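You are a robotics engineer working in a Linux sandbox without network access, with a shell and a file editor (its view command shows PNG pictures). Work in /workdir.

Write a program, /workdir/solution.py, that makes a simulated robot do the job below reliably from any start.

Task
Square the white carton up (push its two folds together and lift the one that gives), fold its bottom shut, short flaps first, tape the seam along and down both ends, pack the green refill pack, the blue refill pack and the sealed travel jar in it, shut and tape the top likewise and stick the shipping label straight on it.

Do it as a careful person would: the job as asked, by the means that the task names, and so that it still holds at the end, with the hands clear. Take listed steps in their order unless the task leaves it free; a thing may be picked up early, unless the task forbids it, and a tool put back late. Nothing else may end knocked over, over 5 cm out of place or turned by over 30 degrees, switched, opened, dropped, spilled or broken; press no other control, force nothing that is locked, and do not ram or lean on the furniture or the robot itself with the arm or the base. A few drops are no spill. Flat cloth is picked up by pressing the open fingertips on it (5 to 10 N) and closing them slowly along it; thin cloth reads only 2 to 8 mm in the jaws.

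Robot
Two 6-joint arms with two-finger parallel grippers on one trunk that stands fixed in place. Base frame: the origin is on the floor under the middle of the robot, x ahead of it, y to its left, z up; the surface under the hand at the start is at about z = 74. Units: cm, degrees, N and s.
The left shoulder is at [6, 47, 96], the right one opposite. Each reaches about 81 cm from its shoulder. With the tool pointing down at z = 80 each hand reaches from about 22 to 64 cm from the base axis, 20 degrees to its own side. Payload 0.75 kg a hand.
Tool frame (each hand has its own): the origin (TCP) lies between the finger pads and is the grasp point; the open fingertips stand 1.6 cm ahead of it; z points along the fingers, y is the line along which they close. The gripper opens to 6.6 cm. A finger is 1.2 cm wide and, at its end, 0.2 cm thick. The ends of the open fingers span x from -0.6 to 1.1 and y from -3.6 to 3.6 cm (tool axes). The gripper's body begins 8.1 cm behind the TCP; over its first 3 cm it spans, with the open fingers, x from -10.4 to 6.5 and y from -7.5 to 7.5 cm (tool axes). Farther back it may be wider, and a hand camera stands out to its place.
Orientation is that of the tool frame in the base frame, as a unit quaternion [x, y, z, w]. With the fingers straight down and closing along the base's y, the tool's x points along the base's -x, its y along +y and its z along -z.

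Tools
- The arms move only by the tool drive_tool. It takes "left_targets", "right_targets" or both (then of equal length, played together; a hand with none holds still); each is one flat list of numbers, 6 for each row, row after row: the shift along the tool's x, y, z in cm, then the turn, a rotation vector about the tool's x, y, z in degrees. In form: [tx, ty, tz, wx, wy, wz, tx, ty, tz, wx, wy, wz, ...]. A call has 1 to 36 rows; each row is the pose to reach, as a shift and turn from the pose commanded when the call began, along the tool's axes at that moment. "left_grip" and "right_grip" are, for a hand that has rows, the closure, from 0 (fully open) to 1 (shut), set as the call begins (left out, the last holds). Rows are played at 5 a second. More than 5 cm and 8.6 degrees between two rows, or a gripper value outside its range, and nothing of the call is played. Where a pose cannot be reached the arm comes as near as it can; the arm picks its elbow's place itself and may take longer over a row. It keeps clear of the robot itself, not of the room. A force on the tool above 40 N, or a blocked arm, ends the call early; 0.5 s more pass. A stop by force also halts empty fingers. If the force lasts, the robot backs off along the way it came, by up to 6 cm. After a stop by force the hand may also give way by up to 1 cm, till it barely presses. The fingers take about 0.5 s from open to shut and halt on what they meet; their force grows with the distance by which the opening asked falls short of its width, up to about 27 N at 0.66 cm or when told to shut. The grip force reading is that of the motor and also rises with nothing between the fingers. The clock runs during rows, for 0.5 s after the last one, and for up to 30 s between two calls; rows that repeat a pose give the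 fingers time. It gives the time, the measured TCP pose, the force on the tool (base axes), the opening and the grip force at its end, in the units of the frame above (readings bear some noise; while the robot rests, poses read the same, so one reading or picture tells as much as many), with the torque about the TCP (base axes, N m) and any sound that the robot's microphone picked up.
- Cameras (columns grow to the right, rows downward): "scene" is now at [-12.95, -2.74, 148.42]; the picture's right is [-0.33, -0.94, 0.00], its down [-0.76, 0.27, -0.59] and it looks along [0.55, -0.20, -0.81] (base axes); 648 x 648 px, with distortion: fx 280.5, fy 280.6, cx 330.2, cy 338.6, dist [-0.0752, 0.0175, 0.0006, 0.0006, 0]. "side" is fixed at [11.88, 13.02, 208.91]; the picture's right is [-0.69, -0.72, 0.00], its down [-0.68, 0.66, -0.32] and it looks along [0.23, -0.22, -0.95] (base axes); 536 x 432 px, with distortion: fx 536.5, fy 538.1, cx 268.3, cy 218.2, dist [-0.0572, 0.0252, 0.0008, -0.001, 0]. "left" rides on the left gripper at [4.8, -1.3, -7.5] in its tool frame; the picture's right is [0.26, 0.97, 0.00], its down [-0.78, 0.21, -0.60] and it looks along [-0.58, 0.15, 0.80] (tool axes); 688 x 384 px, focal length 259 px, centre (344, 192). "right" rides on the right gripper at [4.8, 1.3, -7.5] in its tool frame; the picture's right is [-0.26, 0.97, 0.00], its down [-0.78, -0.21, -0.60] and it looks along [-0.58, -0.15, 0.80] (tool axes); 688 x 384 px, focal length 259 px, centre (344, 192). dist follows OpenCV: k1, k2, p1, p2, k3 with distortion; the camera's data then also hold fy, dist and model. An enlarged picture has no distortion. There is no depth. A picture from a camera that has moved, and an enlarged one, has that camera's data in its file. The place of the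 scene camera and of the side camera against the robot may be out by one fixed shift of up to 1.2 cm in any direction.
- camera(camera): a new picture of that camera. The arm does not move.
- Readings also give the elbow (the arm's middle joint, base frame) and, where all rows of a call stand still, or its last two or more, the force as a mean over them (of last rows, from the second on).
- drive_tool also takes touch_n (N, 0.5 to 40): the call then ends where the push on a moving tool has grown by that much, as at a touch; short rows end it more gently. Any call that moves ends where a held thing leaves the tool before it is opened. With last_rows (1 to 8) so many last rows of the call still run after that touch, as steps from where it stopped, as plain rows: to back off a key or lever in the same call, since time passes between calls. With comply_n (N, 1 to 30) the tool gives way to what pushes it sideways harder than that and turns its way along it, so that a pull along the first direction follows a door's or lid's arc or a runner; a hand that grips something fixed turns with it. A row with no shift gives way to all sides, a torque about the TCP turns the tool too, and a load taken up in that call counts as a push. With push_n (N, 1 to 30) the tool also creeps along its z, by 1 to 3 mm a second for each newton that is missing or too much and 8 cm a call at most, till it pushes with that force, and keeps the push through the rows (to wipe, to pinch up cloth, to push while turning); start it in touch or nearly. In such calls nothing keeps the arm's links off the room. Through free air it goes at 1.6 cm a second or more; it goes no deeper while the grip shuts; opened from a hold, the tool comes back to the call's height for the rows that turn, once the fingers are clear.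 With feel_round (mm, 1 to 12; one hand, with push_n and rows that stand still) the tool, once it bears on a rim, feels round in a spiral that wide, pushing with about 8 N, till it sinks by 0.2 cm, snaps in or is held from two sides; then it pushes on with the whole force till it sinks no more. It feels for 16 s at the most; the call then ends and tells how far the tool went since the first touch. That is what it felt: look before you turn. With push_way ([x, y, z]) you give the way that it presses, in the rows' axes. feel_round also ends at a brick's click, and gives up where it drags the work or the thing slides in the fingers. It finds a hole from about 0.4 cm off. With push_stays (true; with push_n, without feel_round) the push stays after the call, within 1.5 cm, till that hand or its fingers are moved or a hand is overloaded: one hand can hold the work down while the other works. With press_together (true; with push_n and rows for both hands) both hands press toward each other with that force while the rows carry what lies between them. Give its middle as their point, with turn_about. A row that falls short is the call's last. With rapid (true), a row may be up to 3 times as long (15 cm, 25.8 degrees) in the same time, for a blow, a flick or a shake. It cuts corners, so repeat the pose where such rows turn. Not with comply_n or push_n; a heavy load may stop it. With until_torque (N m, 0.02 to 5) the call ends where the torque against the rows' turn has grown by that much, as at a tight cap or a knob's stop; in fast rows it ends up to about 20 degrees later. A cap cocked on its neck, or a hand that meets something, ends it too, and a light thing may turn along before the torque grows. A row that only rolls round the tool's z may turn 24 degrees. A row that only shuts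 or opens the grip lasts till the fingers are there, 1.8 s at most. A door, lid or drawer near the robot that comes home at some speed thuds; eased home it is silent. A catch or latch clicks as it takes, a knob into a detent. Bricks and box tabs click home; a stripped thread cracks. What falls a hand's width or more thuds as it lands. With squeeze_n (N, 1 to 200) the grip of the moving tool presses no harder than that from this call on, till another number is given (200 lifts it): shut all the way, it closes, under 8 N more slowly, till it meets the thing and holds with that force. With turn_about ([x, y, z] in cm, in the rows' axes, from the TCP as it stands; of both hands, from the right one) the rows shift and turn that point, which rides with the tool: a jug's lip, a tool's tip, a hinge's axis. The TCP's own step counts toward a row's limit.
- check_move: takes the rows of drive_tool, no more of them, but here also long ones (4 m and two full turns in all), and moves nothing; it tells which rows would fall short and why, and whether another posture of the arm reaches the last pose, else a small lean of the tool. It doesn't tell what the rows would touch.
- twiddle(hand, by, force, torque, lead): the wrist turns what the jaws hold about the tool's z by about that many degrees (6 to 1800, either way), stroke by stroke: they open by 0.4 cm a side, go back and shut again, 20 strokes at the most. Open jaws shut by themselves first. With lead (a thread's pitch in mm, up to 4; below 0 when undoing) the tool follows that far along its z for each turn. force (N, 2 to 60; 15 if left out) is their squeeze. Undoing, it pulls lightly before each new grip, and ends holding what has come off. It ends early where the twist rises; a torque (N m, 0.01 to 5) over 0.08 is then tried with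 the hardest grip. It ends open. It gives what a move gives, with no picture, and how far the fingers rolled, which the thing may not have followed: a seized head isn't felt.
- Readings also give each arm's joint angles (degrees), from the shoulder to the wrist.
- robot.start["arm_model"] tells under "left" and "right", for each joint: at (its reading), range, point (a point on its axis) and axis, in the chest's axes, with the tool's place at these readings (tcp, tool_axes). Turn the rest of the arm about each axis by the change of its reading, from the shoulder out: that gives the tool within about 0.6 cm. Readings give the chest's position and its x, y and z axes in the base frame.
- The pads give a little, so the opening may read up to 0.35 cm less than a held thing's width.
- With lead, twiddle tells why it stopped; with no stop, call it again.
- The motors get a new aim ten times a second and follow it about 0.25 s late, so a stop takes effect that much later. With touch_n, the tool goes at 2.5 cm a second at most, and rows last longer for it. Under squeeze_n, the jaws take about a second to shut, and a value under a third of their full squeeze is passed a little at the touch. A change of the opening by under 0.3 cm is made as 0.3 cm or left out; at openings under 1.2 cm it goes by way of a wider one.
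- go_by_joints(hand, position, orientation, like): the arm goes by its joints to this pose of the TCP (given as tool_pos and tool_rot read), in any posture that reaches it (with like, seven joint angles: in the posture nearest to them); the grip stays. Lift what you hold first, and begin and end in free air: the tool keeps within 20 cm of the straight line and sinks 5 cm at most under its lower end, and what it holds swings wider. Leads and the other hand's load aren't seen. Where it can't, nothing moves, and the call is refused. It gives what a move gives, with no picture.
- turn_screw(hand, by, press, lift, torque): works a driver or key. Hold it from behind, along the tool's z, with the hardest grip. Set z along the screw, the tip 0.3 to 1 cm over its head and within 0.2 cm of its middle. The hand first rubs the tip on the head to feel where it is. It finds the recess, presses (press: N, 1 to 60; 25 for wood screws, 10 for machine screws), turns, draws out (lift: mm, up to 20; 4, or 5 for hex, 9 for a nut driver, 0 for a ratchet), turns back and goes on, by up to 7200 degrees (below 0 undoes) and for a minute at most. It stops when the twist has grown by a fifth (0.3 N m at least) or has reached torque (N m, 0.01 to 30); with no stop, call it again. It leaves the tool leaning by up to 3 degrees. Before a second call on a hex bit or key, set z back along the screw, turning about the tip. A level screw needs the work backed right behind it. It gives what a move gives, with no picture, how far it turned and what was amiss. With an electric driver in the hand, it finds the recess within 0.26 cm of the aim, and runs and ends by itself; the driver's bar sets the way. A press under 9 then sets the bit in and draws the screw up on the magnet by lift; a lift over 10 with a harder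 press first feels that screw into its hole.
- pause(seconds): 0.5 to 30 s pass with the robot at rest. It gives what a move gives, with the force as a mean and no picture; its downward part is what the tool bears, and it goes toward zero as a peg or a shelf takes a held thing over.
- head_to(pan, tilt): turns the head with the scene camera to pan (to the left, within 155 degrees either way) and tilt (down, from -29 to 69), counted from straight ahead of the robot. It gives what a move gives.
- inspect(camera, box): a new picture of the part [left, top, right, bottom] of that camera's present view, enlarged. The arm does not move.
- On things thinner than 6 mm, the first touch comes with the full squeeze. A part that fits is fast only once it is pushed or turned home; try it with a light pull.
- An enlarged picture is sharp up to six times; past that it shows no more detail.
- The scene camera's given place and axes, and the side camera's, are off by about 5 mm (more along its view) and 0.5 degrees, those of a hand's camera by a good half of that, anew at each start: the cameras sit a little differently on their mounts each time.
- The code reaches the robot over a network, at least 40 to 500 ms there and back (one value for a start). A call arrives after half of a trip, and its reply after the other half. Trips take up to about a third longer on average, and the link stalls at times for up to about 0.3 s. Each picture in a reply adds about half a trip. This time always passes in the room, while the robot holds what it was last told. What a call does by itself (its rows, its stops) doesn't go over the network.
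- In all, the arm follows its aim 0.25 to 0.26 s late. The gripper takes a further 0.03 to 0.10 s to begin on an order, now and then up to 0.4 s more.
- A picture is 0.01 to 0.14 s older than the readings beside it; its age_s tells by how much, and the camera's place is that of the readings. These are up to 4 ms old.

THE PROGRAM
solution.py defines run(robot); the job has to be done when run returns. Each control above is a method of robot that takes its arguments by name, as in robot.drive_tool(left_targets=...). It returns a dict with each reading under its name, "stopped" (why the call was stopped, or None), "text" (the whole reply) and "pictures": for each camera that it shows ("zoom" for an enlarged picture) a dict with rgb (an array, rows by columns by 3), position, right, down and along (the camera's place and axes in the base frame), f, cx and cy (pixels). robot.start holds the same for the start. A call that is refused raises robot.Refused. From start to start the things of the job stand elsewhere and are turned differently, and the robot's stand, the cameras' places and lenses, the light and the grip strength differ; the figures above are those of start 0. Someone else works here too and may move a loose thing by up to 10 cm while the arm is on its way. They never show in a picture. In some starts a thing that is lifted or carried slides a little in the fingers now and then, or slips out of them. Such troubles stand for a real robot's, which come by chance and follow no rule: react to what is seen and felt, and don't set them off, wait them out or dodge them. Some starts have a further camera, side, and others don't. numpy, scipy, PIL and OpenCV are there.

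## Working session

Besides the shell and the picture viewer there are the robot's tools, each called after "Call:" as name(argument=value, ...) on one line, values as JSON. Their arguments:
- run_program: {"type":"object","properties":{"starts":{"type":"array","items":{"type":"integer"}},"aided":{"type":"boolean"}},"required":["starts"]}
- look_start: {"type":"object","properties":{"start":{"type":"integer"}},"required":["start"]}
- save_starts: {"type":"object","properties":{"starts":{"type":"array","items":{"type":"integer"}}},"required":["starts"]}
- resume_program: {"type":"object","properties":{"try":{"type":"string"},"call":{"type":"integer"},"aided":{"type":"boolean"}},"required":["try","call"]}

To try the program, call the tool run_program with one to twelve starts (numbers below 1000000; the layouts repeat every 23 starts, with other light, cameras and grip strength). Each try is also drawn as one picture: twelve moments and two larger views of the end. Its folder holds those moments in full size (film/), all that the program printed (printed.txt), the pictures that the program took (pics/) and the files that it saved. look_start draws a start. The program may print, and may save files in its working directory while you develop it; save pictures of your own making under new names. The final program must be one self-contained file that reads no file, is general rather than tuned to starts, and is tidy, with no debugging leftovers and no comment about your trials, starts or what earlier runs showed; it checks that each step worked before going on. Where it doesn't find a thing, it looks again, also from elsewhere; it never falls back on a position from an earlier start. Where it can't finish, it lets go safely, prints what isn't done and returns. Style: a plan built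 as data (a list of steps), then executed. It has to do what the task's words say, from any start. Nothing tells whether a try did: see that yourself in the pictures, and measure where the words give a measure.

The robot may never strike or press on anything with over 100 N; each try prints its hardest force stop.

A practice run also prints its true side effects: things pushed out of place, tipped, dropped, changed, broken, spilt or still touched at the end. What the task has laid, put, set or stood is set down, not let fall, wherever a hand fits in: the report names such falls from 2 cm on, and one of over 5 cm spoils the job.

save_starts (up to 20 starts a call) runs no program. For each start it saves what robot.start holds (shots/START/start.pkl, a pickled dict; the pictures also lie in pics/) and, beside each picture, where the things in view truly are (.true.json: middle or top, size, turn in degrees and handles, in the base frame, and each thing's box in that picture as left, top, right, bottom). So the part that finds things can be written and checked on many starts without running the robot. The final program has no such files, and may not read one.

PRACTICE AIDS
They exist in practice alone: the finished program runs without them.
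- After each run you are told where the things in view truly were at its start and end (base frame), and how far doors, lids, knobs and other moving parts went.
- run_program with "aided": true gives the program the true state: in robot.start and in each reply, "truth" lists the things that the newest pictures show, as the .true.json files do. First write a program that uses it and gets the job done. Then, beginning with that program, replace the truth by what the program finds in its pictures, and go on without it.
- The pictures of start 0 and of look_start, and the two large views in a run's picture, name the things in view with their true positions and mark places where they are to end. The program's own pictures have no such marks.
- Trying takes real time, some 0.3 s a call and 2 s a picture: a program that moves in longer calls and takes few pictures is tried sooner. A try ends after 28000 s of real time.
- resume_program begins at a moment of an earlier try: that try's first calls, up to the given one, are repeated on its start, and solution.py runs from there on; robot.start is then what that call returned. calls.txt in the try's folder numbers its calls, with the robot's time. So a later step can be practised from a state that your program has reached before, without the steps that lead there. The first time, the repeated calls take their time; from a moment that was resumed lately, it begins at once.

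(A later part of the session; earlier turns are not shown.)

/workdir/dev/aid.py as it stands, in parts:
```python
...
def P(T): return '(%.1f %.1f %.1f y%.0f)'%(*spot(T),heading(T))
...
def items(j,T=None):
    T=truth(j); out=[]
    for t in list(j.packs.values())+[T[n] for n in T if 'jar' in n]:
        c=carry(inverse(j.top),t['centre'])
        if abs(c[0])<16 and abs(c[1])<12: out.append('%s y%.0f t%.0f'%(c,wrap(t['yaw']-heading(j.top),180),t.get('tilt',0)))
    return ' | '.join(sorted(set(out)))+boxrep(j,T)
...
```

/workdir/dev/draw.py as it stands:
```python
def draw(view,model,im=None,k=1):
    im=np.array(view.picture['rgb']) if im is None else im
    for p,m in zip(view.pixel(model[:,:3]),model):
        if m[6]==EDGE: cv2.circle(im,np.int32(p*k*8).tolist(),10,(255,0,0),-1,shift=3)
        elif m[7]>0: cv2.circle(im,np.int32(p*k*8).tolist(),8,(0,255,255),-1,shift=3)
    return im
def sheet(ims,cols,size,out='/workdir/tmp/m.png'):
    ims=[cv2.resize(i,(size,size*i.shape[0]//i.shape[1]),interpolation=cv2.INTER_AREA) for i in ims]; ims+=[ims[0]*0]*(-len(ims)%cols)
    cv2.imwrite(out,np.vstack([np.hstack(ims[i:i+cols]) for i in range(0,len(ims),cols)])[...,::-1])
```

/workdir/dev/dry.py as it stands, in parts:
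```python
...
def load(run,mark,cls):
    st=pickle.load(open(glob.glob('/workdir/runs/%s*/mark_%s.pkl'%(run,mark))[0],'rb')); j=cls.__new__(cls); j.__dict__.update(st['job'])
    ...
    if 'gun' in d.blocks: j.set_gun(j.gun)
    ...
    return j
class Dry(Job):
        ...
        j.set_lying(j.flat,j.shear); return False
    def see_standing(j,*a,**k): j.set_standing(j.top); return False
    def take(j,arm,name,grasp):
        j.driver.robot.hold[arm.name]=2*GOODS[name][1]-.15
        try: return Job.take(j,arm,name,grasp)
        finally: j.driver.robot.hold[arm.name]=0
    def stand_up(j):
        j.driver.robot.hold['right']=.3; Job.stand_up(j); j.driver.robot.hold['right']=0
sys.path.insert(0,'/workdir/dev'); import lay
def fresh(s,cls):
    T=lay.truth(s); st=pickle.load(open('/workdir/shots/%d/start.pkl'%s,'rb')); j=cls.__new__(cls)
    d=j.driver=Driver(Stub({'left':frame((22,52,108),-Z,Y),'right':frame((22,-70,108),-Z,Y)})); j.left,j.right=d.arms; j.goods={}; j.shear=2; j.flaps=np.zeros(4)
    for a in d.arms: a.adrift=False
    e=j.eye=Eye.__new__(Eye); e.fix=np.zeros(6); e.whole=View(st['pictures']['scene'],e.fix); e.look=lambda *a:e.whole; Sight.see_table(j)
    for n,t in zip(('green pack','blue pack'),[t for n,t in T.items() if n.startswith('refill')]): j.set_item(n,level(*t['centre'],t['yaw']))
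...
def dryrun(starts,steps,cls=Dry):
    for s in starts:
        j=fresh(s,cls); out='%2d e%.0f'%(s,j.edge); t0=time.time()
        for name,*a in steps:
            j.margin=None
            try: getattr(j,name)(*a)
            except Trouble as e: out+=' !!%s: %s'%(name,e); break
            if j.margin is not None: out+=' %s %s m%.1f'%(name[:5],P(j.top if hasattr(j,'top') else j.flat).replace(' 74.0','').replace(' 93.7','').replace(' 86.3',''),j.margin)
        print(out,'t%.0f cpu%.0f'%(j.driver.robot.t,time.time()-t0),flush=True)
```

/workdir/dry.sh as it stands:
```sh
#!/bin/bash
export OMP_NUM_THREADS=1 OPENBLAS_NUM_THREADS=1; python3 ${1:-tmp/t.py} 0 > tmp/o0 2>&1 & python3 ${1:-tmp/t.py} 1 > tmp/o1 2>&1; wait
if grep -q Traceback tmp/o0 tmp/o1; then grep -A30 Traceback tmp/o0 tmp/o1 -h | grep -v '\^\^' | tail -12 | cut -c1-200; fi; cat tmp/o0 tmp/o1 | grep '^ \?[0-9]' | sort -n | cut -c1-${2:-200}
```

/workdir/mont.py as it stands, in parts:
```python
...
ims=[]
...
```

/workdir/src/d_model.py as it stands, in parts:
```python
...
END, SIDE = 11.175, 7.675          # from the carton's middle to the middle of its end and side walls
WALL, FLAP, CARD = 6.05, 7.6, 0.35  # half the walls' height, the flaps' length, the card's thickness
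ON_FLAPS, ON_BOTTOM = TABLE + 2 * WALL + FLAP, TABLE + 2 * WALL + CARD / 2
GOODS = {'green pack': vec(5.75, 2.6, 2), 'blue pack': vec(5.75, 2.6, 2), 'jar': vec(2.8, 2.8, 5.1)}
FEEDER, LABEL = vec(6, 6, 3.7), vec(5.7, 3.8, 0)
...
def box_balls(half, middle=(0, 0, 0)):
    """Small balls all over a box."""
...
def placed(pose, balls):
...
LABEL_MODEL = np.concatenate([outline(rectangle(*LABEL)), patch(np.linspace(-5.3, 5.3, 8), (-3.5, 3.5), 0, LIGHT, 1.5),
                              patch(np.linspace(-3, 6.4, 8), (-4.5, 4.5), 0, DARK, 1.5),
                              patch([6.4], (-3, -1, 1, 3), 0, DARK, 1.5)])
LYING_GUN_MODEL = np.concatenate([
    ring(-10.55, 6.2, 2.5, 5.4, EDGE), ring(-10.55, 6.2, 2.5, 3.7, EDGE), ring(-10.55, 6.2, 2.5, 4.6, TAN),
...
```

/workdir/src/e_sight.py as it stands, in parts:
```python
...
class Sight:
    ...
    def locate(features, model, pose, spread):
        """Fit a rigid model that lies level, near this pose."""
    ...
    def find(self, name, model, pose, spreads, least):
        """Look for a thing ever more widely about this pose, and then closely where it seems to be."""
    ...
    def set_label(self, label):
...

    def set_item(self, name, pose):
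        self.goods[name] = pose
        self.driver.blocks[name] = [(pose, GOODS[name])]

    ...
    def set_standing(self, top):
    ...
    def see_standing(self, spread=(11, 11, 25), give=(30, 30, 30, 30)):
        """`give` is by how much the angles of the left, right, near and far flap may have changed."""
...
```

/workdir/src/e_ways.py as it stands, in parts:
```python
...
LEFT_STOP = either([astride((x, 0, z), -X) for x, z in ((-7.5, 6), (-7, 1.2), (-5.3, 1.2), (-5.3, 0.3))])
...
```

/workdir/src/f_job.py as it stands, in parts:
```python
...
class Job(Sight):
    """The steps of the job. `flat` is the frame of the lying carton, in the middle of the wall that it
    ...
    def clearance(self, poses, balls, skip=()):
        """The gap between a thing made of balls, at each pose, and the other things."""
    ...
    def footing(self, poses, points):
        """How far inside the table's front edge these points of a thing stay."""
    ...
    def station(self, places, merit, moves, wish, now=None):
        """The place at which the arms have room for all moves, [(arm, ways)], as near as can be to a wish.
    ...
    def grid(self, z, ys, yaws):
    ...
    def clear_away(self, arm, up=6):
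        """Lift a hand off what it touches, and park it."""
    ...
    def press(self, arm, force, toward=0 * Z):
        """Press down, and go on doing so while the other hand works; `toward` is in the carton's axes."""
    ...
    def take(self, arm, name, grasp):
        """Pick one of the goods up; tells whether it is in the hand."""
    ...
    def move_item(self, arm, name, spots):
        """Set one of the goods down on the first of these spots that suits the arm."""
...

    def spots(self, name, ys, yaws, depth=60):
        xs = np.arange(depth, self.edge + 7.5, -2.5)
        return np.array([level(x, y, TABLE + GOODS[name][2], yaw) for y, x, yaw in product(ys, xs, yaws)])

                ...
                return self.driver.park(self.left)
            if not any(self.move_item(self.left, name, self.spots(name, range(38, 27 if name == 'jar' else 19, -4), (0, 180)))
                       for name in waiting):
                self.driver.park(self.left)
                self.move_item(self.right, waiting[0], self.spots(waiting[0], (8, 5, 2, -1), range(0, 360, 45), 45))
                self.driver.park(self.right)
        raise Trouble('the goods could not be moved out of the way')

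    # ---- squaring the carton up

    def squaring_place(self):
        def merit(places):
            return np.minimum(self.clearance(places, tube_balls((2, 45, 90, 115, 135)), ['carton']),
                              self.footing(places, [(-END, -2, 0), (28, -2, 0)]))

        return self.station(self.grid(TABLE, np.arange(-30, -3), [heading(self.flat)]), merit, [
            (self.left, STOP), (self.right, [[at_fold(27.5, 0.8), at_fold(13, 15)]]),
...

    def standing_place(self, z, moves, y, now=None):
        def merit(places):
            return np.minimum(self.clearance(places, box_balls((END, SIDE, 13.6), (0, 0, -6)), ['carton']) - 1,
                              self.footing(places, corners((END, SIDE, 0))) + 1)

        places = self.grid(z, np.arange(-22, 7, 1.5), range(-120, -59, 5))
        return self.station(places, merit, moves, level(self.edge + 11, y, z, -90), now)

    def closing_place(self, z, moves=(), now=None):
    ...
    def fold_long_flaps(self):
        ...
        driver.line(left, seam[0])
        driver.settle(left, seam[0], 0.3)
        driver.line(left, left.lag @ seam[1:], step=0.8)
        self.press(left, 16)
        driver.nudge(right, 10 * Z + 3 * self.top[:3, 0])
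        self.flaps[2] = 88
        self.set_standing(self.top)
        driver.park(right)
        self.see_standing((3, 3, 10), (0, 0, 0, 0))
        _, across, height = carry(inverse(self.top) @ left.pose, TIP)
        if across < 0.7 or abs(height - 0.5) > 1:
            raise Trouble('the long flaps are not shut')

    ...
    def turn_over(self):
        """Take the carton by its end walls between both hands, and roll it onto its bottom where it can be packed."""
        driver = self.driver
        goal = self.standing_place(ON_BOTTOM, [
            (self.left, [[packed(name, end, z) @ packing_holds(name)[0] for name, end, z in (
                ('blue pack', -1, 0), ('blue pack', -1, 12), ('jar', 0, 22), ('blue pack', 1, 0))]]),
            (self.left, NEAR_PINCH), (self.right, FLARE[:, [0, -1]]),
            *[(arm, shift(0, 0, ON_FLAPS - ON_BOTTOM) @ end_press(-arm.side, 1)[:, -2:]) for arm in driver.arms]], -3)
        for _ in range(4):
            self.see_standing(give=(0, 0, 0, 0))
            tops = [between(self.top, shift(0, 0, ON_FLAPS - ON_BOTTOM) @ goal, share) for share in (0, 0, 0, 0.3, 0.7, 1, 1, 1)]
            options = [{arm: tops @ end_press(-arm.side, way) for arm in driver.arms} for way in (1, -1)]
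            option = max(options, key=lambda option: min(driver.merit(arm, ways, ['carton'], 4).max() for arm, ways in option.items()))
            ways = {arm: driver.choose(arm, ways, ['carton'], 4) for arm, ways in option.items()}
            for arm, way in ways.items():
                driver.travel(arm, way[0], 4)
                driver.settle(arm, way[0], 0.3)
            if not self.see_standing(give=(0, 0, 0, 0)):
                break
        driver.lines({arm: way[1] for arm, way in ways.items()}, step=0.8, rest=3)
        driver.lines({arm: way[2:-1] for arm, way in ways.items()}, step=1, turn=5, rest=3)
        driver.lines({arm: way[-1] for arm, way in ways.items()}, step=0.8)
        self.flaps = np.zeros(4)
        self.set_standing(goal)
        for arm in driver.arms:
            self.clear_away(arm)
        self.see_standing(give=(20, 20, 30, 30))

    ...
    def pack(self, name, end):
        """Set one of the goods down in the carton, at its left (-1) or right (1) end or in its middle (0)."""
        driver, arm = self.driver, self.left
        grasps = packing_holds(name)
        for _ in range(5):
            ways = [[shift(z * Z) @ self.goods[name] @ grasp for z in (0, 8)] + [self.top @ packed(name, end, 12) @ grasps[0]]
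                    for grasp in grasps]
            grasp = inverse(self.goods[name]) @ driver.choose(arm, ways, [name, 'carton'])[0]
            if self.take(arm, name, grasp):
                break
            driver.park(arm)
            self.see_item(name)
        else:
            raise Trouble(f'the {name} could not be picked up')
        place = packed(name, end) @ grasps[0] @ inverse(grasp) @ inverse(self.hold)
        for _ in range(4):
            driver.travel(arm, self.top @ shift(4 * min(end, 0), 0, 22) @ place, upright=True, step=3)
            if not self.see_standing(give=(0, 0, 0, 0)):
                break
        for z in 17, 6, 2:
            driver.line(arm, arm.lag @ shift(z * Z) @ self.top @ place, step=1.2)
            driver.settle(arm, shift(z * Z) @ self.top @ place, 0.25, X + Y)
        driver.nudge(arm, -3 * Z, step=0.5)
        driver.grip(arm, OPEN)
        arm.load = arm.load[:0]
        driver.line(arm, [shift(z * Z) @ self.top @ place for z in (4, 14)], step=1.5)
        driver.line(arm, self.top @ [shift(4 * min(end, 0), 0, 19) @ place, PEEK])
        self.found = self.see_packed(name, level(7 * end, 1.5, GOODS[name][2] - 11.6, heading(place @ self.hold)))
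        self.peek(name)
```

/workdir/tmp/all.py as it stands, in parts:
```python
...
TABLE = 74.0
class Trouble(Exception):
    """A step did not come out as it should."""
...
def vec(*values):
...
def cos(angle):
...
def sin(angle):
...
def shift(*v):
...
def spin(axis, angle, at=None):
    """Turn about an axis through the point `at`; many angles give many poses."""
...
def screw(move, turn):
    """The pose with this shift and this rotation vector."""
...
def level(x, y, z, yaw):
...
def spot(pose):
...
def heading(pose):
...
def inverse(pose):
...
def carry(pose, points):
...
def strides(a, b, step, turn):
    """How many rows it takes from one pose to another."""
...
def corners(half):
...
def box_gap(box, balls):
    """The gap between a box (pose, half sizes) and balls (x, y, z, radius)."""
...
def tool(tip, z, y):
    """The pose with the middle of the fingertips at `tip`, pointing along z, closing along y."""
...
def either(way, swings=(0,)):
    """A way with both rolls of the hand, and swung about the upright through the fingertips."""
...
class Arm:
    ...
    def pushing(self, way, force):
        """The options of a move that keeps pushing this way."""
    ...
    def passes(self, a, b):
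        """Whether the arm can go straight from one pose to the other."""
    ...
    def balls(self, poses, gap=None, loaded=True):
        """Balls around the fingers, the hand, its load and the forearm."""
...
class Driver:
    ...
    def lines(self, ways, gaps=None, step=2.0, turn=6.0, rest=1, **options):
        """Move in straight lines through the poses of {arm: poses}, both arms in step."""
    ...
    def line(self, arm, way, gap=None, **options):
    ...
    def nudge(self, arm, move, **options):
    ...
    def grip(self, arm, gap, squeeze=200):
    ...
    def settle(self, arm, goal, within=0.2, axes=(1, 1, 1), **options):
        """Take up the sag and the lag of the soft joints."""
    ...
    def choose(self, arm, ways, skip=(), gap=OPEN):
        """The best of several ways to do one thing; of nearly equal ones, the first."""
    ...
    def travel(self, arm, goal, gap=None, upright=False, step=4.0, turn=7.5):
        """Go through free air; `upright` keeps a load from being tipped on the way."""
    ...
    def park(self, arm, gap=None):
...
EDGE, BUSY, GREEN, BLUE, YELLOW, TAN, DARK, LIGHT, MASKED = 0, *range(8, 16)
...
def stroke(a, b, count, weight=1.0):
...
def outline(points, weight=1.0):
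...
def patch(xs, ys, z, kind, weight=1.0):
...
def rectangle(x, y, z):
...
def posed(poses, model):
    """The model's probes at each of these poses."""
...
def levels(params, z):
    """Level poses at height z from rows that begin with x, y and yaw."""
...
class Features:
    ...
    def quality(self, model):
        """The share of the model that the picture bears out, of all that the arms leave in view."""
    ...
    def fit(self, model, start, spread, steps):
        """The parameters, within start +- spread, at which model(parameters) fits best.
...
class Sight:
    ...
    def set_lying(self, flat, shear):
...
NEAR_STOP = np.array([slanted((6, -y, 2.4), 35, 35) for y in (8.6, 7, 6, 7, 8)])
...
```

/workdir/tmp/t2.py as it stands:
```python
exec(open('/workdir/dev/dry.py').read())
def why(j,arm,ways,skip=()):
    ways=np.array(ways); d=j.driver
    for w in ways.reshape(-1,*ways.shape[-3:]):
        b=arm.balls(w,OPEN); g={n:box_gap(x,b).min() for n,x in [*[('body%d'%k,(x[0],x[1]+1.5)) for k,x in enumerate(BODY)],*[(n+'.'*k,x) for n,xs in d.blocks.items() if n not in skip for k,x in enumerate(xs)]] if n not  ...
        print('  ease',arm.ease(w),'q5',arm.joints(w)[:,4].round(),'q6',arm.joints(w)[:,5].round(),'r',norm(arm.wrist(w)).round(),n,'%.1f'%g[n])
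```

Call:
resume_program(try="runs/128_start12", call=610, aided=true)

```text
start 12: the program ran to its end; ended at 1347 s after 50 calls; force stops 0; side effects: sealed travel jar was let fall 3 cm into its place; picture: runs/129_start12/film.png
truly, at the start (base frame, cm): white carton middle [40.0, -12.5, 74.2], turned -90.0 degrees; refill pack middle [26.2, 9.2, 76.0], turned 78.0 degrees; white carton inside top [34.5, -12.5, 81.8], turned -90.0 degrees; refill pack middle [37.0, 10.0, 76.0], turned -93.0 degrees; sealed travel jar middle [27.2, 27.3, 79.1], turned 106.0 degrees; shipping label middle [50.0, 14.0, 81.5], turned -90.0 degrees; white carton left bottom flap middle [30.5, -9.0, 74.8], turned to 0.0 degrees (shut 90.0, open 0.0); white carton left wall middle [40.0, -9.0, 74.8], turned to 2.0 degrees (shut 90.0, open 0.0); white carton front bottom flap middle [30.1, -12.5, 74.2], turned to 0.0 degrees (shut 90.0, open 0.0); white carton left top flap middle [49.5, -9.0, 74.8], turned to 0.0 degrees (shut 90.0, open 0.0); white carton front top flap middle [49.9, -12.5, 74.2], turned to 0.0 degrees (shut 90.0, open 0.0); white carton back bottom flap middle [30.1, -27.5, 75.1], turned to 0.0 degrees (shut 90.0, open 0.0); white carton back wall middle [40.0, -27.5, 75.1], turned to 178.0 degrees (shut 90.0, open 0.0); white carton back top flap middle [49.9, -27.5, 75.1], turned to 0.0 degrees (shut 90.0, open 0.0); label feeder middle [52.6, 14.0, 77.7], turned -90.0 degrees
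truly, at the end (base frame, cm): white carton middle [43.8, -6.3, 80.2], turned -103.0 degrees; shipping label middle [39.8, -5.3, 86.5], turned 166.0 degrees; blue tape gun middle [40.3, -53.6, 76.9], turned 15.0 degrees
truly, parts that move: white carton left bottom flap turns from 90 (shut) to 0 (open) degrees: 0 at the start, 0 to 0 on the way, 0 at the end; white carton left wall turns from 90 (shut) to 0 (open) degrees: 2 at the start, 2 to 89.7 on the way, 89.7 at the end; white carton front bottom flap turns from 90 (shut) to 0 (open) degrees: 0 at the start, 0 to 0 on the way, 0 at the end; white carton left top flap turns from 90 (shut) to 0 (open) degrees: 0 at the start, 0 to 101.1 on the way, 97 at the end; white carton front top flap turns from 90 (shut) to 0 (open) degrees: 0 at the start, 0 to 90.7 on the way, 90.7 at the end; white carton back bottom flap turns from 90 (shut) to 0 (open) degrees: 0 at the start, 0 to 0 on the way, 0 at the end; white carton back wall turns from 90 (shut) to 0 (open) degrees: 178 at the start, 90.3 to 178 on the way, 90.3 at the end; white carton back top flap turns from 90 (shut) to 0 (open) degrees: 0 at the start, 0 to 91.1 on the way, 90.8 at the end
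   over w 0.00 tip [-2.1  3.2  8.6] (array([1.1, 3.5, 6. ]), 'yaw -0.9', 39, [88.9, 95.5]) box (34.0 -12.5 86.2 y-102)
#29 carry_ done: call 617 t=1292 cpu 2 margin 2.1
   lay36 w 0.00 tip [-2.5  3.2  5.6] (array([1. , 3.6, 3.3]), 'yaw -0.9', 34, [86.4, 92.7]) box (34.0 -12.5 86.2 y-102)
   lay25 w 0.00 tip [-2.7  3.1  4.9] (array([0.9, 3.4, 3. ]), 'yaw -0.9', 30, [86.4, 91.9]) box (34.0 -12.5 86.2 y-102)
   lay14 w 0.00 tip [-3.8  3.3  2.8] (array([0.2, 3.6, 1.8]), 'yaw -0.9', 16, [86.4, 89.7]) box (34.0 -12.5 86.2 y-102)
   lay5 w 0.00 tip [-3.9  3.2  1.3] (array([0.2, 3.5, 1.2]), 'yaw -0.9', 0, [86.4, 88.4]) box (34.1 -12.5 86.2 y-102)
#30 lay done: call 633 t=1306 cpu 2 margin 2.1
   press w 0.00 tip [-3.9  3.2  1.3] (array([0.2, 3.5, 1.2]), 'yaw -0.9', 1, [86.4, 88.3]) box (34.1 -12.5 86.2 y-102)
   open w 1.20 tip [-4.   3.2  1.1] (array([0. , 3.5, 0.7]), 'yaw -0.9', 1, [86.4, 87.5]) box (34.0 -12.4 86.2 y-102)
   off w 1.13 tip [-8.   2.5  0.8] (array([-0.1,  3.6,  0.2]), 'yaw -0.9', 1, [86.4, 86.7]) box (34.0 -12.4 86.2 y-102)
   free w 1.20 tip [-60.3 -25.5  20.3] (array([-0. ,  3.6,  0.2]), 'yaw -0.9', 1, [86.4, 86.7]) box (34.1 -12.4 86.2 y-102)
   end w 1.20 tip [-60.5 -25.3  20.2] (array([-8.3,  4.4,  0.2]), 'yaw -2.0', 1, [86.4, 86.7]) box (33.8 -12.5 86.3 y-102)
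#31 wipe done: call 660 t=1346 cpu 2 margin 2.1
```

```bash
cd /workdir; python3 mont.py tmp/m.png 4 440 runs/129_start12/v*{over,lay25,lay5,press,open,off,free,end}.png
```

```text
(1760, 880)
```

View /workdir/tmp/m.png

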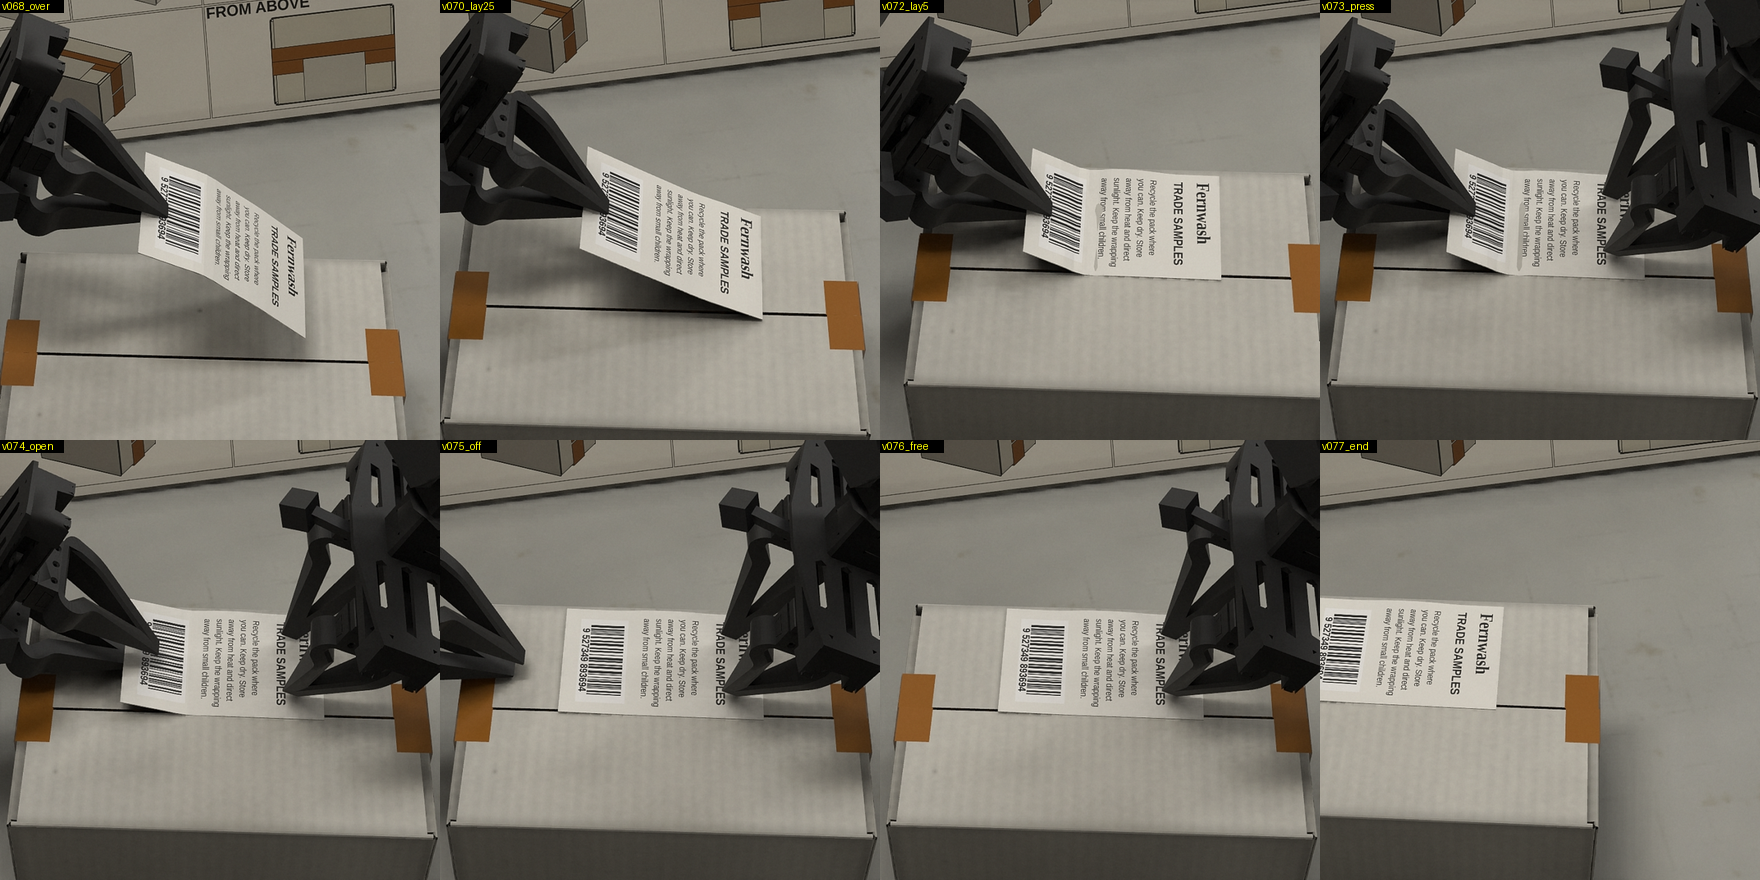

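```bash
cd /workdir; cp -r src tmp/src_1540; python3 - <<'E'
import re
def sub(f,a,b,n=1):
    s=open(f).read(); assert s.count(a)>=1,(f,a); open(f,'w').write(s.replace(a,b) if n==0 else s.replace(a,b,n))
sub('src/d_model.py',"LYING_GUN_MODEL = ","""HANGING_LABEL = [(-5.5, 0.65), (-2.15, -1.05), (3.7, -5.9)]
HANGING_LABEL_MODEL = outline([(x, s * LABEL[1], z) for s in (1, -1) for x, z in HANGING_LABEL[::s]])
STUCK_LABEL_MODEL = np.concatenate([outline(rectangle(*LABEL)), patch(np.linspace(-5.2, 5.2, 8), (-3.4,), 0, LIGHT),
                                    patch(np.linspace(-4.2, 4.2, 8), (-1.8, 0, 1.8), 0, BUSY, 0.5)])
TAPE = patch(np.linspace(-10.3, 10.3, 21), (0,), 0.2, TAN)
TAPED_MODEL = np.concatenate([
    outline(rectangle(END + 0.1, SIDE + 0.15, 0.15)), outline(rectangle(END + 0.2, 2.4, 0.2)),
    *[stroke((x, -SIDE, 0), (x, -SIDE, -11), 10) for x in (-END - 0.15, END + 0.15)],
    patch(np.linspace(-10.8, 10.8, 14), (-1.8, 1.8), 0.2, TAN), patch((-12, 12), (-1.5, 0, 1.5), 0.2, TAN, -2),
    patch(np.linspace(-10.8, 10.8, 14), (-3.1, 3.1), 0.2, TAN, -1)])
LYING_GUN_MODEL = """)
sub('src/e_sight.py',"""    def set_item(self""","""    def see_label(self):
        old = self.label
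        self.set_label(self.find('label', LABEL_MODEL, old, [(12, 12, 30)], 0.6))
        return strides(old, self.label, 0.6, 5) > 1

    def see_held_label(self, label):
        \"\"\"Where the label is that should hang at this pose, reckoned as if it lay flat.\"\"\"
        tip = carry(label, -4.2 * X)

        def model(params):
            tilts = screw(0 * params[..., :3], params[..., [3, 4, 2]] * (X + Y))
            return posed(levels(params, tip[2]) @ tilts @ shift(4.2 * X), HANGING_LABEL_MODEL)

        features = self.features(carry(label, -2 * Z), 11)
        found = features.fit(model, (*tip[:2], heading(label), 0, 0), (2, 2, 20, 5, 6), (1, 1, 7, 14, 7))
        self.quality = features.quality(model(found))
        return levels(found, tip[2]) @ shift(4.2 * X)

    def set_item(self""")
open('src/e_sight.py','a').write('''
    def see_taped(self, spread=(11, 11, 25)):
        old = self.top
        self.flaps = np.full(4, 90.0)
        self.set_standing(self.find('taped carton', TAPED_MODEL, old, [spread, (15, 15, 40)], 0.45))
        return strides(old, self.top, 1, 4) > 1

''')
open('src/e_ways.py','a').write('''

def on_top(end):
    """Ways for a hand to come down on the shut carton near one end."""
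    return np.concatenate([either([tool((8.5 * end, 0, z), (-end * sin(lean), 0, -cos(lean)), Y) for z in (4, 0)])
                           for lean in (30, 45, 60)])


LABEL_SPOT = shift(0, 3.2, 0.3)


def label_pinch(swing, x=0.0, z=0.0, pitch=25):
    """The hand on the label's near end, one finger under it; swung, it comes more from the left."""
    return shift(x - 4.2, 0, z) @ spin(Y, pitch) @ spin(Z, -swing) @ tool(0 * Z, X, -Z)


def label_approach(swing):
    return [shift(-back * cos(swing), back * sin(swing), 0) @ label_pinch(swing) for back in (4.5, 0)]


def label_laying(swing):
    """The way that lays the hanging label down about its far end, and draws the finger out from under it."""
    keys = [(2, 8.5), *[(9.9 - 9.8 * cos(a), 9.8 * sin(a)) for a in (36, 25, 14, 4)], (-4.8, 0.6)]
    return np.array([label_pinch(swing, x, z, 30 - 5 * (z > 8)) for x, z in keys])


def wiping(x, z):
    return tool((x, 0, z), (-sin(25), 0, -cos(25)), Y)

''')
sub('src/f_job.py',"""        self.see_standing((3, 3, 10), (0, 0, 0, 0))
        stop = driver.choose(left, self.top @ LEFT_STOP""","""        self.see_taped((3, 3, 10))
        stop = driver.choose(left, self.top @ LEFT_STOP""")
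sub('src/f_job.py',"""            self.see_standing(give=(0, 0, 0, 0))
            tops =""","""            self.see_taped()
            tops =""")
sub('src/f_job.py',"""                driver.settle(arm, way[0], 0.3)
            if not self.see_standing(give=(0, 0, 0, 0)):""","""                driver.settle(arm, way[0], 0.3)
            if not self.see_taped():""")
open('src/f_job.py','a').write('''
    # ---- the label

    def labelling_place(self):
        """Chooses how the hand is swung on the label; gives the place at which the carton lets it work so."""
        driver, best = self.driver, None
        places = self.grid(ON_BOTTOM, np.arange(-25, -3, 1.5), range(-110, -44, 5))
        for swing in range(0, 61, 10):
            approach = self.label @ label_approach(swing)
            hand = self.left.balls(approach, 3).reshape(-1, 4)
            reach = driver.merit(self.left, approach[None], ['label', 'feeder', 'carton'], 3)[0]

            def merit(places):
                gaps = [box_gap((place @ shift(0, 0, -WALL), vec(END, SIDE, WALL) + 0.5), hand).min() for place in places]
                return np.minimum(np.minimum(self.standing_room(places), gaps), reach)

            place = self.station(places, merit, [
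                (self.left, [LABEL_SPOT @ label_laying(swing)[[0, -2]]]), (self.left, on_top(-1)), (self.right, on_top(1))],
                self.top, self.top)
            rating = min(self.margin, 1.5) + (place is self.top) - swing / 100
            if best is None or rating > best[0]:
                best = rating, swing, place
        self.swing = best[1]
        self.margin = best[0]
        return best[2]

    def slide_carton(self, goal):
        """Press on both ends of the shut carton and slide it to a new place."""
        driver = self.driver
        ways = {arm: driver.choose(arm, np.hstack([self.top @ on_top(-arm.side), goal @ on_top(-arm.side)]), ['carton'], 3)
                for arm in driver.arms}
        for arm, way in ways.items():
            driver.travel(arm, way[0], 3)
            driver.settle(arm, way[0], 0.3)
        if not self.see_taped():
            driver.lines({arm: shift(-1.0 * Z) @ arm.lag @ way[[1, 3]] for arm, way in ways.items()}, step=0.8, turn=3, rest=3)
            driver.lines({arm: shift(6 * Z) @ arm.aim for arm in ways})
            self.set_standing(goal)
        driver.park(self.right)

    def take_label(self):
        """Pinch the end that juts out of the feeder, and peel the label off."""
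        driver, arm = self.driver, self.left
        for _ in range(6):
            self.see_label()
            self.see_taped()
            goal = self.labelling_place()
            if goal is not self.top:
                self.slide_carton(goal)
                driver.park(arm)
                continue
            approach = self.label @ label_approach(self.swing)
            driver.travel(arm, approach[0], 3)
            driver.settle(arm, approach[0], 0.15)
            driver.line(arm, arm.lag @ approach[1], step=0.8)
            driver.settle(arm, approach[1], 0.15)
            driver.grip(arm, 0)
            driver.line(arm, self.label @ [label_pinch(self.swing, x, z) for x, z in ((0.3, 2), (0.8, 4), (1.5, 7), (1.5, 14))], step=0.7)
            arm.load = placed(inverse(label_pinch(self.swing, pitch=-12)), box_balls(LABEL))
            del driver.blocks['label']
            driver.travel(arm, self.top @ LABEL_SPOT @ label_pinch(self.swing, 2, 11), step=2)
            arm.load = arm.load[:0]
            if self.locate(self.features(spot(self.label), 12), LABEL_MODEL, self.label, (3, 3, 15))[1] < 0.6:
                return
        raise Trouble('the label could not be taken')

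    def stick_label(self):
        """Lay it down, let go of it while the right hand holds it, and wipe it while the left hand holds the carton."""
        driver, left, right = self.driver, self.left, self.right
        way = label_laying(self.swing)
        for _ in range(4):
            if not self.see_taped():
                break
            driver.line(left, self.top @ LABEL_SPOT @ label_pinch(self.swing, 2, 11))
        place = self.top @ LABEL_SPOT
        driver.settle(left, place @ way[0], 0.15)
        hanging, mend = place @ shift(2, 0, 8.5), np.eye(4)
        for _ in range(3):
            seen = self.see_held_label(hanging)
            if self.quality < 0.3 or strides(seen, hanging, 0.4, 1) < 1:
                break
            mend = hanging @ inverse(seen) @ mend
            driver.line(left, left.lag @ mend @ place @ way[0], turn=3, rest=3)
        for pose in mend @ place @ way[1:-1]:
            driver.line(left, left.lag @ pose, step=0.5)
        wipe = inverse(place @ wiping(3, 0)) @ driver.choose(right, either(place @ [wiping(x, 0) for x in (3, -5)]), ['carton'])[0]
        driver.travel(right, place @ wiping(3, 5) @ wipe, 4)
        driver.settle(right, place @ wiping(3, 2) @ wipe)
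        driver.line(right, right.lag @ place @ wiping(3, 0) @ wipe, step=0.6)
        self.press(right, 8)
        driver.grip(left, 1.2)
        driver.line(left, left.lag @ mend @ place @ way[-1], step=0.6)
        self.press(left, 15)
        for gap in 2, 5.6:
            driver.line(right, [shift(2.5 * Z) @ right.aim, right.lag @ place @ wiping(-5, 2.5) @ wipe], gap)
            driver.line(right, right.lag @ place @ wiping(-5, 0) @ wipe, step=0.6)
            driver.line(right, right.aim, rest=4, **right.pushing(-Z, 6))
            driver.nudge(right, 10.3 * place[:3, 0], step=0.8, **right.pushing(-Z, 6))
        self.clear_away(right)
        self.clear_away(left)
        self.see_taped()
        place = self.top @ LABEL_SPOT
        stuck = self.find('label on the carton', STUCK_LABEL_MODEL, place, [(3, 3, 20)], 0.4)
        self.say_label(stuck)
        if strides(place, stuck, 2.5, 5) > 1:
            raise Trouble('the label is not straight')
''')
sub('src/f_job.py',"""    def standing_place(self, z, moves, y, now=None):
        def merit(places):
            return np.minimum(self.clearance(places, box_balls((END, SIDE, 13.6), (0, 0, -6)), ['carton']) - 1,
                              self.footing(places, corners((END, SIDE, 0))) + 1)

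        places = self.grid(z, np.arange(-22, 7, 1.5), range(-120, -59, 5))
        return self.station(places, merit, moves,""","""    def standing_room(self, places):
        return np.minimum(self.clearance(places, box_balls((END, SIDE, 13.6), (0, 0, -6)), ['carton']) - 1,
                          self.footing(places, corners((END, SIDE, 0))) + 1)

    def standing_place(self, z, moves, y, now=None):
        places = self.grid(z, np.arange(-22, 7, 1.5), range(-120, -59, 5))
        return self.station(places, self.standing_room, moves,""")
E
cat > tmp/t3.py <<'E'
exec(open('/workdir/tmp/t2.py').read())
for s in range(int(sys.argv[1]),23,2):
    j=fresh(s,Dry); d=j.driver
    for n in GOODS: del d.blocks[n]
    j.flaps=vec(0,0,0,-43); j.top=j.closing_place(ON_BOTTOM); m=j.margin; j.flaps=vec(90,90,90,90); j.set_standing(j.top)
    t=time.time(); g=j.labelling_place(); o='%2d '%s+P(j.top)+P(j.label)+' swing %d '%j.swing+('stay' if g is j.top else P(g))+' m %.1f cpu %.0f'%(j.margin,time.time()-t)
    if g is not j.top: j.set_standing(g); g=j.labelling_place(); o+=' then %d %s'%(j.swing,g is j.top)
    print(o)
E
./dry.sh tmp/t3.py
```

```text
 0 (35.4 -13.0 86.3 y-100)(55.4 3.3 81.5 y23) swing 10 (36.9 -22.0 86.3 y-75) m 1.4 cpu 8 then 10 True
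 1 (35.2 -13.0 86.3 y-100)(55.0 9.0 81.5 y0) swing 0 stay m 2.5 cpu 9
 2 (33.6 -13.0 86.3 y-100)(50.0 9.0 81.5 y0) swing 0 stay m 2.5 cpu 10
 3 (34.1 -16.0 86.3 y-105)(51.6 11.4 81.5 y-2) swing 0 stay m 2.5 cpu 10
 4 (34.1 -16.0 86.3 y-105)(46.7 13.5 81.5 y7) swing 0 stay m 2.5 cpu 12
 5 (33.5 -16.0 86.3 y-105)(58.3 9.5 81.5 y24) swing 0 (33.5 -19.0 86.3 y-95) m 1.5 cpu 10 then 0 True
 6 (34.6 -13.0 86.3 y-100)(52.8 2.6 81.5 y31) swing 20 (37.6 -23.5 86.3 y-60) m 1.3 cpu 8 then 20 True
 7 (34.2 -13.0 86.3 y-100)(47.2 9.1 81.5 y6) swing 0 stay m 2.5 cpu 12
 8 (33.8 -13.0 86.3 y-100)(47.3 14.7 81.5 y-18) swing 0 stay m 2.5 cpu 10
 9 (33.5 -16.0 86.3 y-105)(53.4 5.5 81.5 y-8) swing 0 stay m 2.5 cpu 9
10 (33.9 -16.0 86.3 y-105)(43.1 10.7 81.5 y26) swing 0 stay m 2.5 cpu 12
11 (35.8 -13.0 86.3 y-100)(54.6 11.3 81.5 y10) swing 0 stay m 2.5 cpu 8
12 (34.2 -13.0 86.3 y-100)(50.0 14.0 81.5 y0) swing 0 stay m 2.5 cpu 9
13 (39.3 -16.0 86.3 y-100)(63.4 -5.2 81.5 y-1) swing 30 (45.3 -19.0 86.3 y-45) m 1.2 cpu 9 then 30 True
14 (34.5 -16.0 86.3 y-105)(56.1 14.5 81.5 y-3) swing 0 stay m 2.5 cpu 9
15 (34.1 -16.0 86.3 y-105)(56.8 2.4 81.5 y-16) swing 0 stay m 2.5 cpu 8
16 (36.4 -14.5 86.3 y-100)(58.4 15.1 81.5 y-18) swing 0 stay m 2.5 cpu 8
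17 (39.2 -13.0 86.3 y-105)(60.5 8.2 81.5 y-6) swing 0 (39.2 -13.0 86.3 y-90) m 1.5 cpu 7 then 0 True
18 (34.3 -16.0 86.3 y-105)(47.2 11.5 81.5 y-4) swing 0 stay m 2.5 cpu 11
19 (33.5 -16.0 86.3 y-105)(48.6 -3.2 81.5 y8) swing 10 (33.5 -25.0 86.3 y-70) m 1.4 cpu 7 then 10 True
20 (32.7 -17.5 86.3 y-105)(42.4 -0.1 81.5 y17) swing 0 (34.2 -23.5 86.3 y-80) m 1.5 cpu 11 then 0 True
21 (38.1 -14.5 86.3 y-100)(56.5 0.2 81.5 y12) swing 20 (44.1 -22.0 86.3 y-50) m 1.3 cpu 6 then 20 True
22 (35.6 -13.0 86.3 y-100)(53.7 14.9 81.5 y-20) swing 0 stay m 2.5 cpu 11
```

```bash
cd /workdir; cat > tmp/ed.py <<'E'
def sub(f,a,b,n=1):
    f='/workdir/'+f; s=open(f).read(); assert s.count(a)>=1,(f,a); open(f,'w').write(s.replace(a,b) if n==0 else s.replace(a,b,n))
def cut(f,a,b,new):
    f='/workdir/'+f; s=open(f).read(); i=s.index(a); k=s.index(b,i+1) if b else len(s); open(f,'w').write(s[:i]+new+s[k:])
E
python3 - <<'E'
exec(open('tmp/ed.py').read())
J='src/f_job.py'
cut(J,"    def spots(self","    # ---- squaring",'''    def spots(self, name, xs, ys, yaws):
        return np.array([level(x, y, TABLE + GOODS[name][2], yaw) for y, x, yaw in product(ys, xs, yaws)])

    def stow(self, name):
        """Stand one of the goods at the left; the tall jar goes beyond where the left hand passes."""
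        xs = np.arange(60, 48 if name == 'jar' else self.edge + 7.5, -2.5)
        return self.move_item(self.left, name, self.spots(name, xs, (38, 34, 30, 26.5), (0, 180)))

    def clear_goods(self):
        """Get the goods out of the way of the carton and the left hand."""
        for _ in range(9):
            waiting = [name for name, pose in self.goods.items() if carry(pose, corners(GOODS[name]))[:, 1].min() < 22
                       or name == 'jar' and pose[0, 3] < 47]
            waiting.sort(key=lambda name: -self.goods[name][1, 3])
            if not waiting:
                return self.driver.park(self.left)
            if not any(self.stow(name) for name in waiting):
                self.driver.park(self.left)
                xs = np.arange(45, self.edge + 7.5, -2.5)
                self.move_item(self.right, waiting[0], self.spots(waiting[0], xs, (8, 5, 2, -1), range(0, 360, 45)))
                self.driver.park(self.right)
        raise Trouble('the goods could not be moved out of the way')

''')
sub(J,"""            if best is None or rating > best[0]:
                best = rating, swing, place
""","""            if best is None or rating > best[0]:
                best = rating, swing, place
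            if rating > 1.7:
                break
""")
sub(J,"""            grasp = inverse(self.goods[name]) @ driver.choose(arm, ways, [name, 'carton'])[0]
            if self.take(arm, name, grasp):""","""            if driver.merit(arm, ways, [name, 'carton']).max() < 0.3 and self.stow(name):
                continue
            grasp = inverse(self.goods[name]) @ driver.choose(arm, ways, [name, 'carton'])[0]
            if self.take(arm, name, grasp):""")
sub('dev/dry.py',"    def see_standing(j,*a,**k): j.set_standing(j.top); return False\n","""    def see_standing(j,*a,**k): j.set_standing(j.top); return False
    def see_taped(j,*a,**k): j.flaps=np.full(4,90.); j.set_standing(j.top); return False
    def see_label(j): return False
    def see_held_label(j,l): j.quality=1; return l
    def features(j,*a,**k): return None
    def locate(j,f,m,p,s): return p,0
    def find(j,n,m,p,*a): return p
    def say_label(j,*a): pass
    def open_folds(j,h):
        Job.open_folds(j,h); j.shear=max(j.shear,25); j.set_lying(j.flat,j.shear)
    def see_roller(j):
        r=Job.see_roller(j); return r
""")
E
cat > tmp/t.py <<'E'
exec(open('/workdir/tmp/t2.py').read())
CLOSE=[('fold_short_flaps',),('fold_long_flaps',),('take_gun',),('reach_wall',),('tape_left_wall',),('tape_top',),('tape_right_wall',),('put_gun_back',)]
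STEPS=[('clear_goods',),('drag_flat',),('square_up',),('stand_up',),*CLOSE,('turn_over',),('spread_flap',),('pack','green pack',-1),('pack','blue pack',1),('pack','jar',0),*CLOSE,('take_label',),('stick_label',)]
import os
dryrun([s for s in eval(os.environ.get('S','range(23)')) ][int(sys.argv[1])::2],STEPS)
E
time ./dry.sh tmp/t.py 260
```

```text
  File "<string>", line 86, in dryrun
  File "/workdir/tmp/all.py", line 1556, in fold_long_flaps
    stop = self.top @ NEAR_STOP[np.r_[[0] * (len(far) - 6), 0:5]]
IndexError: arrays used as indices must be of integer (or boolean) type
--
Traceback (most recent call last):
  File "/workdir/tmp/t.py", line 5, in <module>
    dryrun([s for s in eval(os.environ.get('S','range(23)')) ][int(sys.argv[1])::2],STEPS)
  File "<string>", line 86, in dryrun
  File "/workdir/tmp/all.py", line 1556, in fold_long_flaps
    stop = self.top @ NEAR_STOP[np.r_[[0] * (len(far) - 6), 0:5]]
IndexError: arrays used as indices must be of integer (or boolean) type
real	0m7.780s
user	0m14.338s
sys	0m0.820s
```

```bash
cd /workdir; python3 - <<'E'
exec(open('tmp/ed.py').read())
sub('src/f_job.py',"stop = self.top @ NEAR_STOP[np.r_[[0] * (len(far) - 6), 0:5]]","stop = self.top @ NEAR_STOP[[0] * (len(far) - 6) + [0, 1, 2, 3, 4]]")
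sub('dev/dry.py',"out+=' %s %s m%.1f'%(name[:5],P(j.top if hasattr(j,'top') else j.flat).replace(' 74.0','').replace(' 93.7','').replace(' 86.3',''),j.margin)","out+=' %s m%.1f'%(name[:5],j.margin)")
sub('dev/dry.py',"except Trouble as e: out+=' !!%s: %s'%(name,e); break","except Trouble as e:\n                tb=traceback.extract_tb(e.__traceback__); out+=' !!%s%s: %s %s'%(name,a,e,[f.lineno for f in tb[1:]]); pickle.dump({k:v for k,v in j.__dict__.items() if k not in('eye',)},open('/workdir/tmp/fail%d.pkl'%s,'wb')); break")
E
time ./dry.sh tmp/t.py 260
```

```text
 0 e25 drag_ m0.4 stand m0.8 fold_ m0.8 turn_ m1.9 fold_ m1.1 !!fold_long_flaps[]: no free way for the right arm [1555, 411, 405] t608 cpu15
 1 e25 drag_ m1.3 stand m0.8 fold_ m0.8 turn_ m1.0 fold_ m1.1 !!fold_long_flaps[]: no free way for the right arm [1555, 411, 405] t622 cpu15
 2 e24 drag_ m0.6 stand m1.1 fold_ m1.1 turn_ m0.8 fold_ m0.9 !!fold_long_flaps[]: no free way for the right arm [1555, 411, 405] t591 cpu13
 3 e23 drag_ m-0.4 !!stand_up[]: the right arm cannot reach far enough [65, 1499, 315, 312, 282] t150 cpu4
 4 e23 drag_ m0.6 !!square_up[]: no free way for the left arm [1479, 1466, 424, 411, 405] t110 cpu2
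 5 e22 drag_ m0.5 stand m1.3 fold_ m1.3 turn_ m2.0 !!pack['green pack', -1]: the green pack could not be picked up [1798] t546 cpu10
 6 e25 drag_ m0.1 stand m0.9 fold_ m0.9 turn_ m1.4 fold_ m1.1 !!fold_long_flaps[]: no free way for the right arm [1555, 411, 405] t611 cpu14
 7 e24 drag_ m0.1 !!square_up[]: no free way for the left arm [1477, 57, 1430, 411, 405] t76 cpu4
 8 e24 drag_ m0.5 stand m1.0 fold_ m1.0 turn_ m0.1 fold_ m1.1 !!fold_long_flaps[]: no free way for the right arm [1555, 411, 405] t607 cpu14
 9 e22 drag_ m0.2 stand m1.3 fold_ m1.3 turn_ m2.3 fold_ m0.4 !!fold_long_flaps[]: no free way for the right arm [1555, 411, 405] t635 cpu16
10 e22 drag_ m0.1 !!square_up[]: no free way for the left arm [1479, 1466, 424, 411, 405] t106 cpu3
11 e26 drag_ m0.6 !!stand_up[]: no free way for the right arm [65, 1494, 411, 405] t138 cpu6
12 e24 drag_ m0.8 stand m1.0 fold_ m1.0 turn_ m1.0 fold_ m1.1 !!fold_long_flaps[]: no free way for the right arm [1555, 411, 405] t591 cpu13
13 e31 drag_ m2.3 stand m-0.6 fold_ m-0.6 turn_ m0.7 !!fold_short_flaps[]: the left arm cannot reach far enough [1542, 312, 282] t603 cpu12
14 e23 drag_ m1.2 stand m1.1 fold_ m1.1 turn_ m1.5 fold_ m1.0 !!fold_long_flaps[]: no free way for the right arm [1555, 411, 405] t603 cpu14
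15 e23 drag_ m0.4 stand m1.2 fold_ m1.2 turn_ m2.3 fold_ m0.7 !!fold_long_flaps[]: no free way for the right arm [1555, 411, 405] t594 cpu15
16 e26 drag_ m1.8 stand m0.6 fold_ m0.6 turn_ m1.5 fold_ m1.1 !!fold_long_flaps[]: no free way for the right arm [1555, 411, 405] t602 cpu13
17 e29 drag_ m1.1 stand m-0.1 fold_ m-0.1 turn_ m0.3 fold_ m0.1 !!fold_long_flaps[]: no free way for the right arm [1555, 411, 405] t606 cpu13
18 e23 drag_ m0.4 stand m1.2 fold_ m1.2 turn_ m1.8 fold_ m0.7 !!fold_long_flaps[]: no free way for the right arm [1555, 411, 405] t615 cpu13
19 e22 drag_ m-0.3 !!square_up[]: no free way for the left arm [1479, 1466, 424, 411, 405] t131 cpu3
20 e21 drag_ m-1.8 stand m0.9 fold_ m0.9 turn_ m0.3 fold_ m0.2 !!fold_long_flaps[]: no free way for the right arm [1555, 411, 405] t625 cpu13
21 e30 drag_ m0.9 stand m-0.4 fold_ m-0.4 turn_ m0.6 fold_ m0.0 !!fold_long_flaps[]: no free way for the right arm [1555, 411, 405] t610 cpu13
22 e26 drag_ m1.1 stand m0.7 fold_ m0.7 turn_ m1.0 fold_ m1.1 !!fold_long_flaps[]: no free way for the right arm [1555, 411, 405] t592 cpu13
real	2m19.222s
user	4m3.384s
sys	0m3.791s
```

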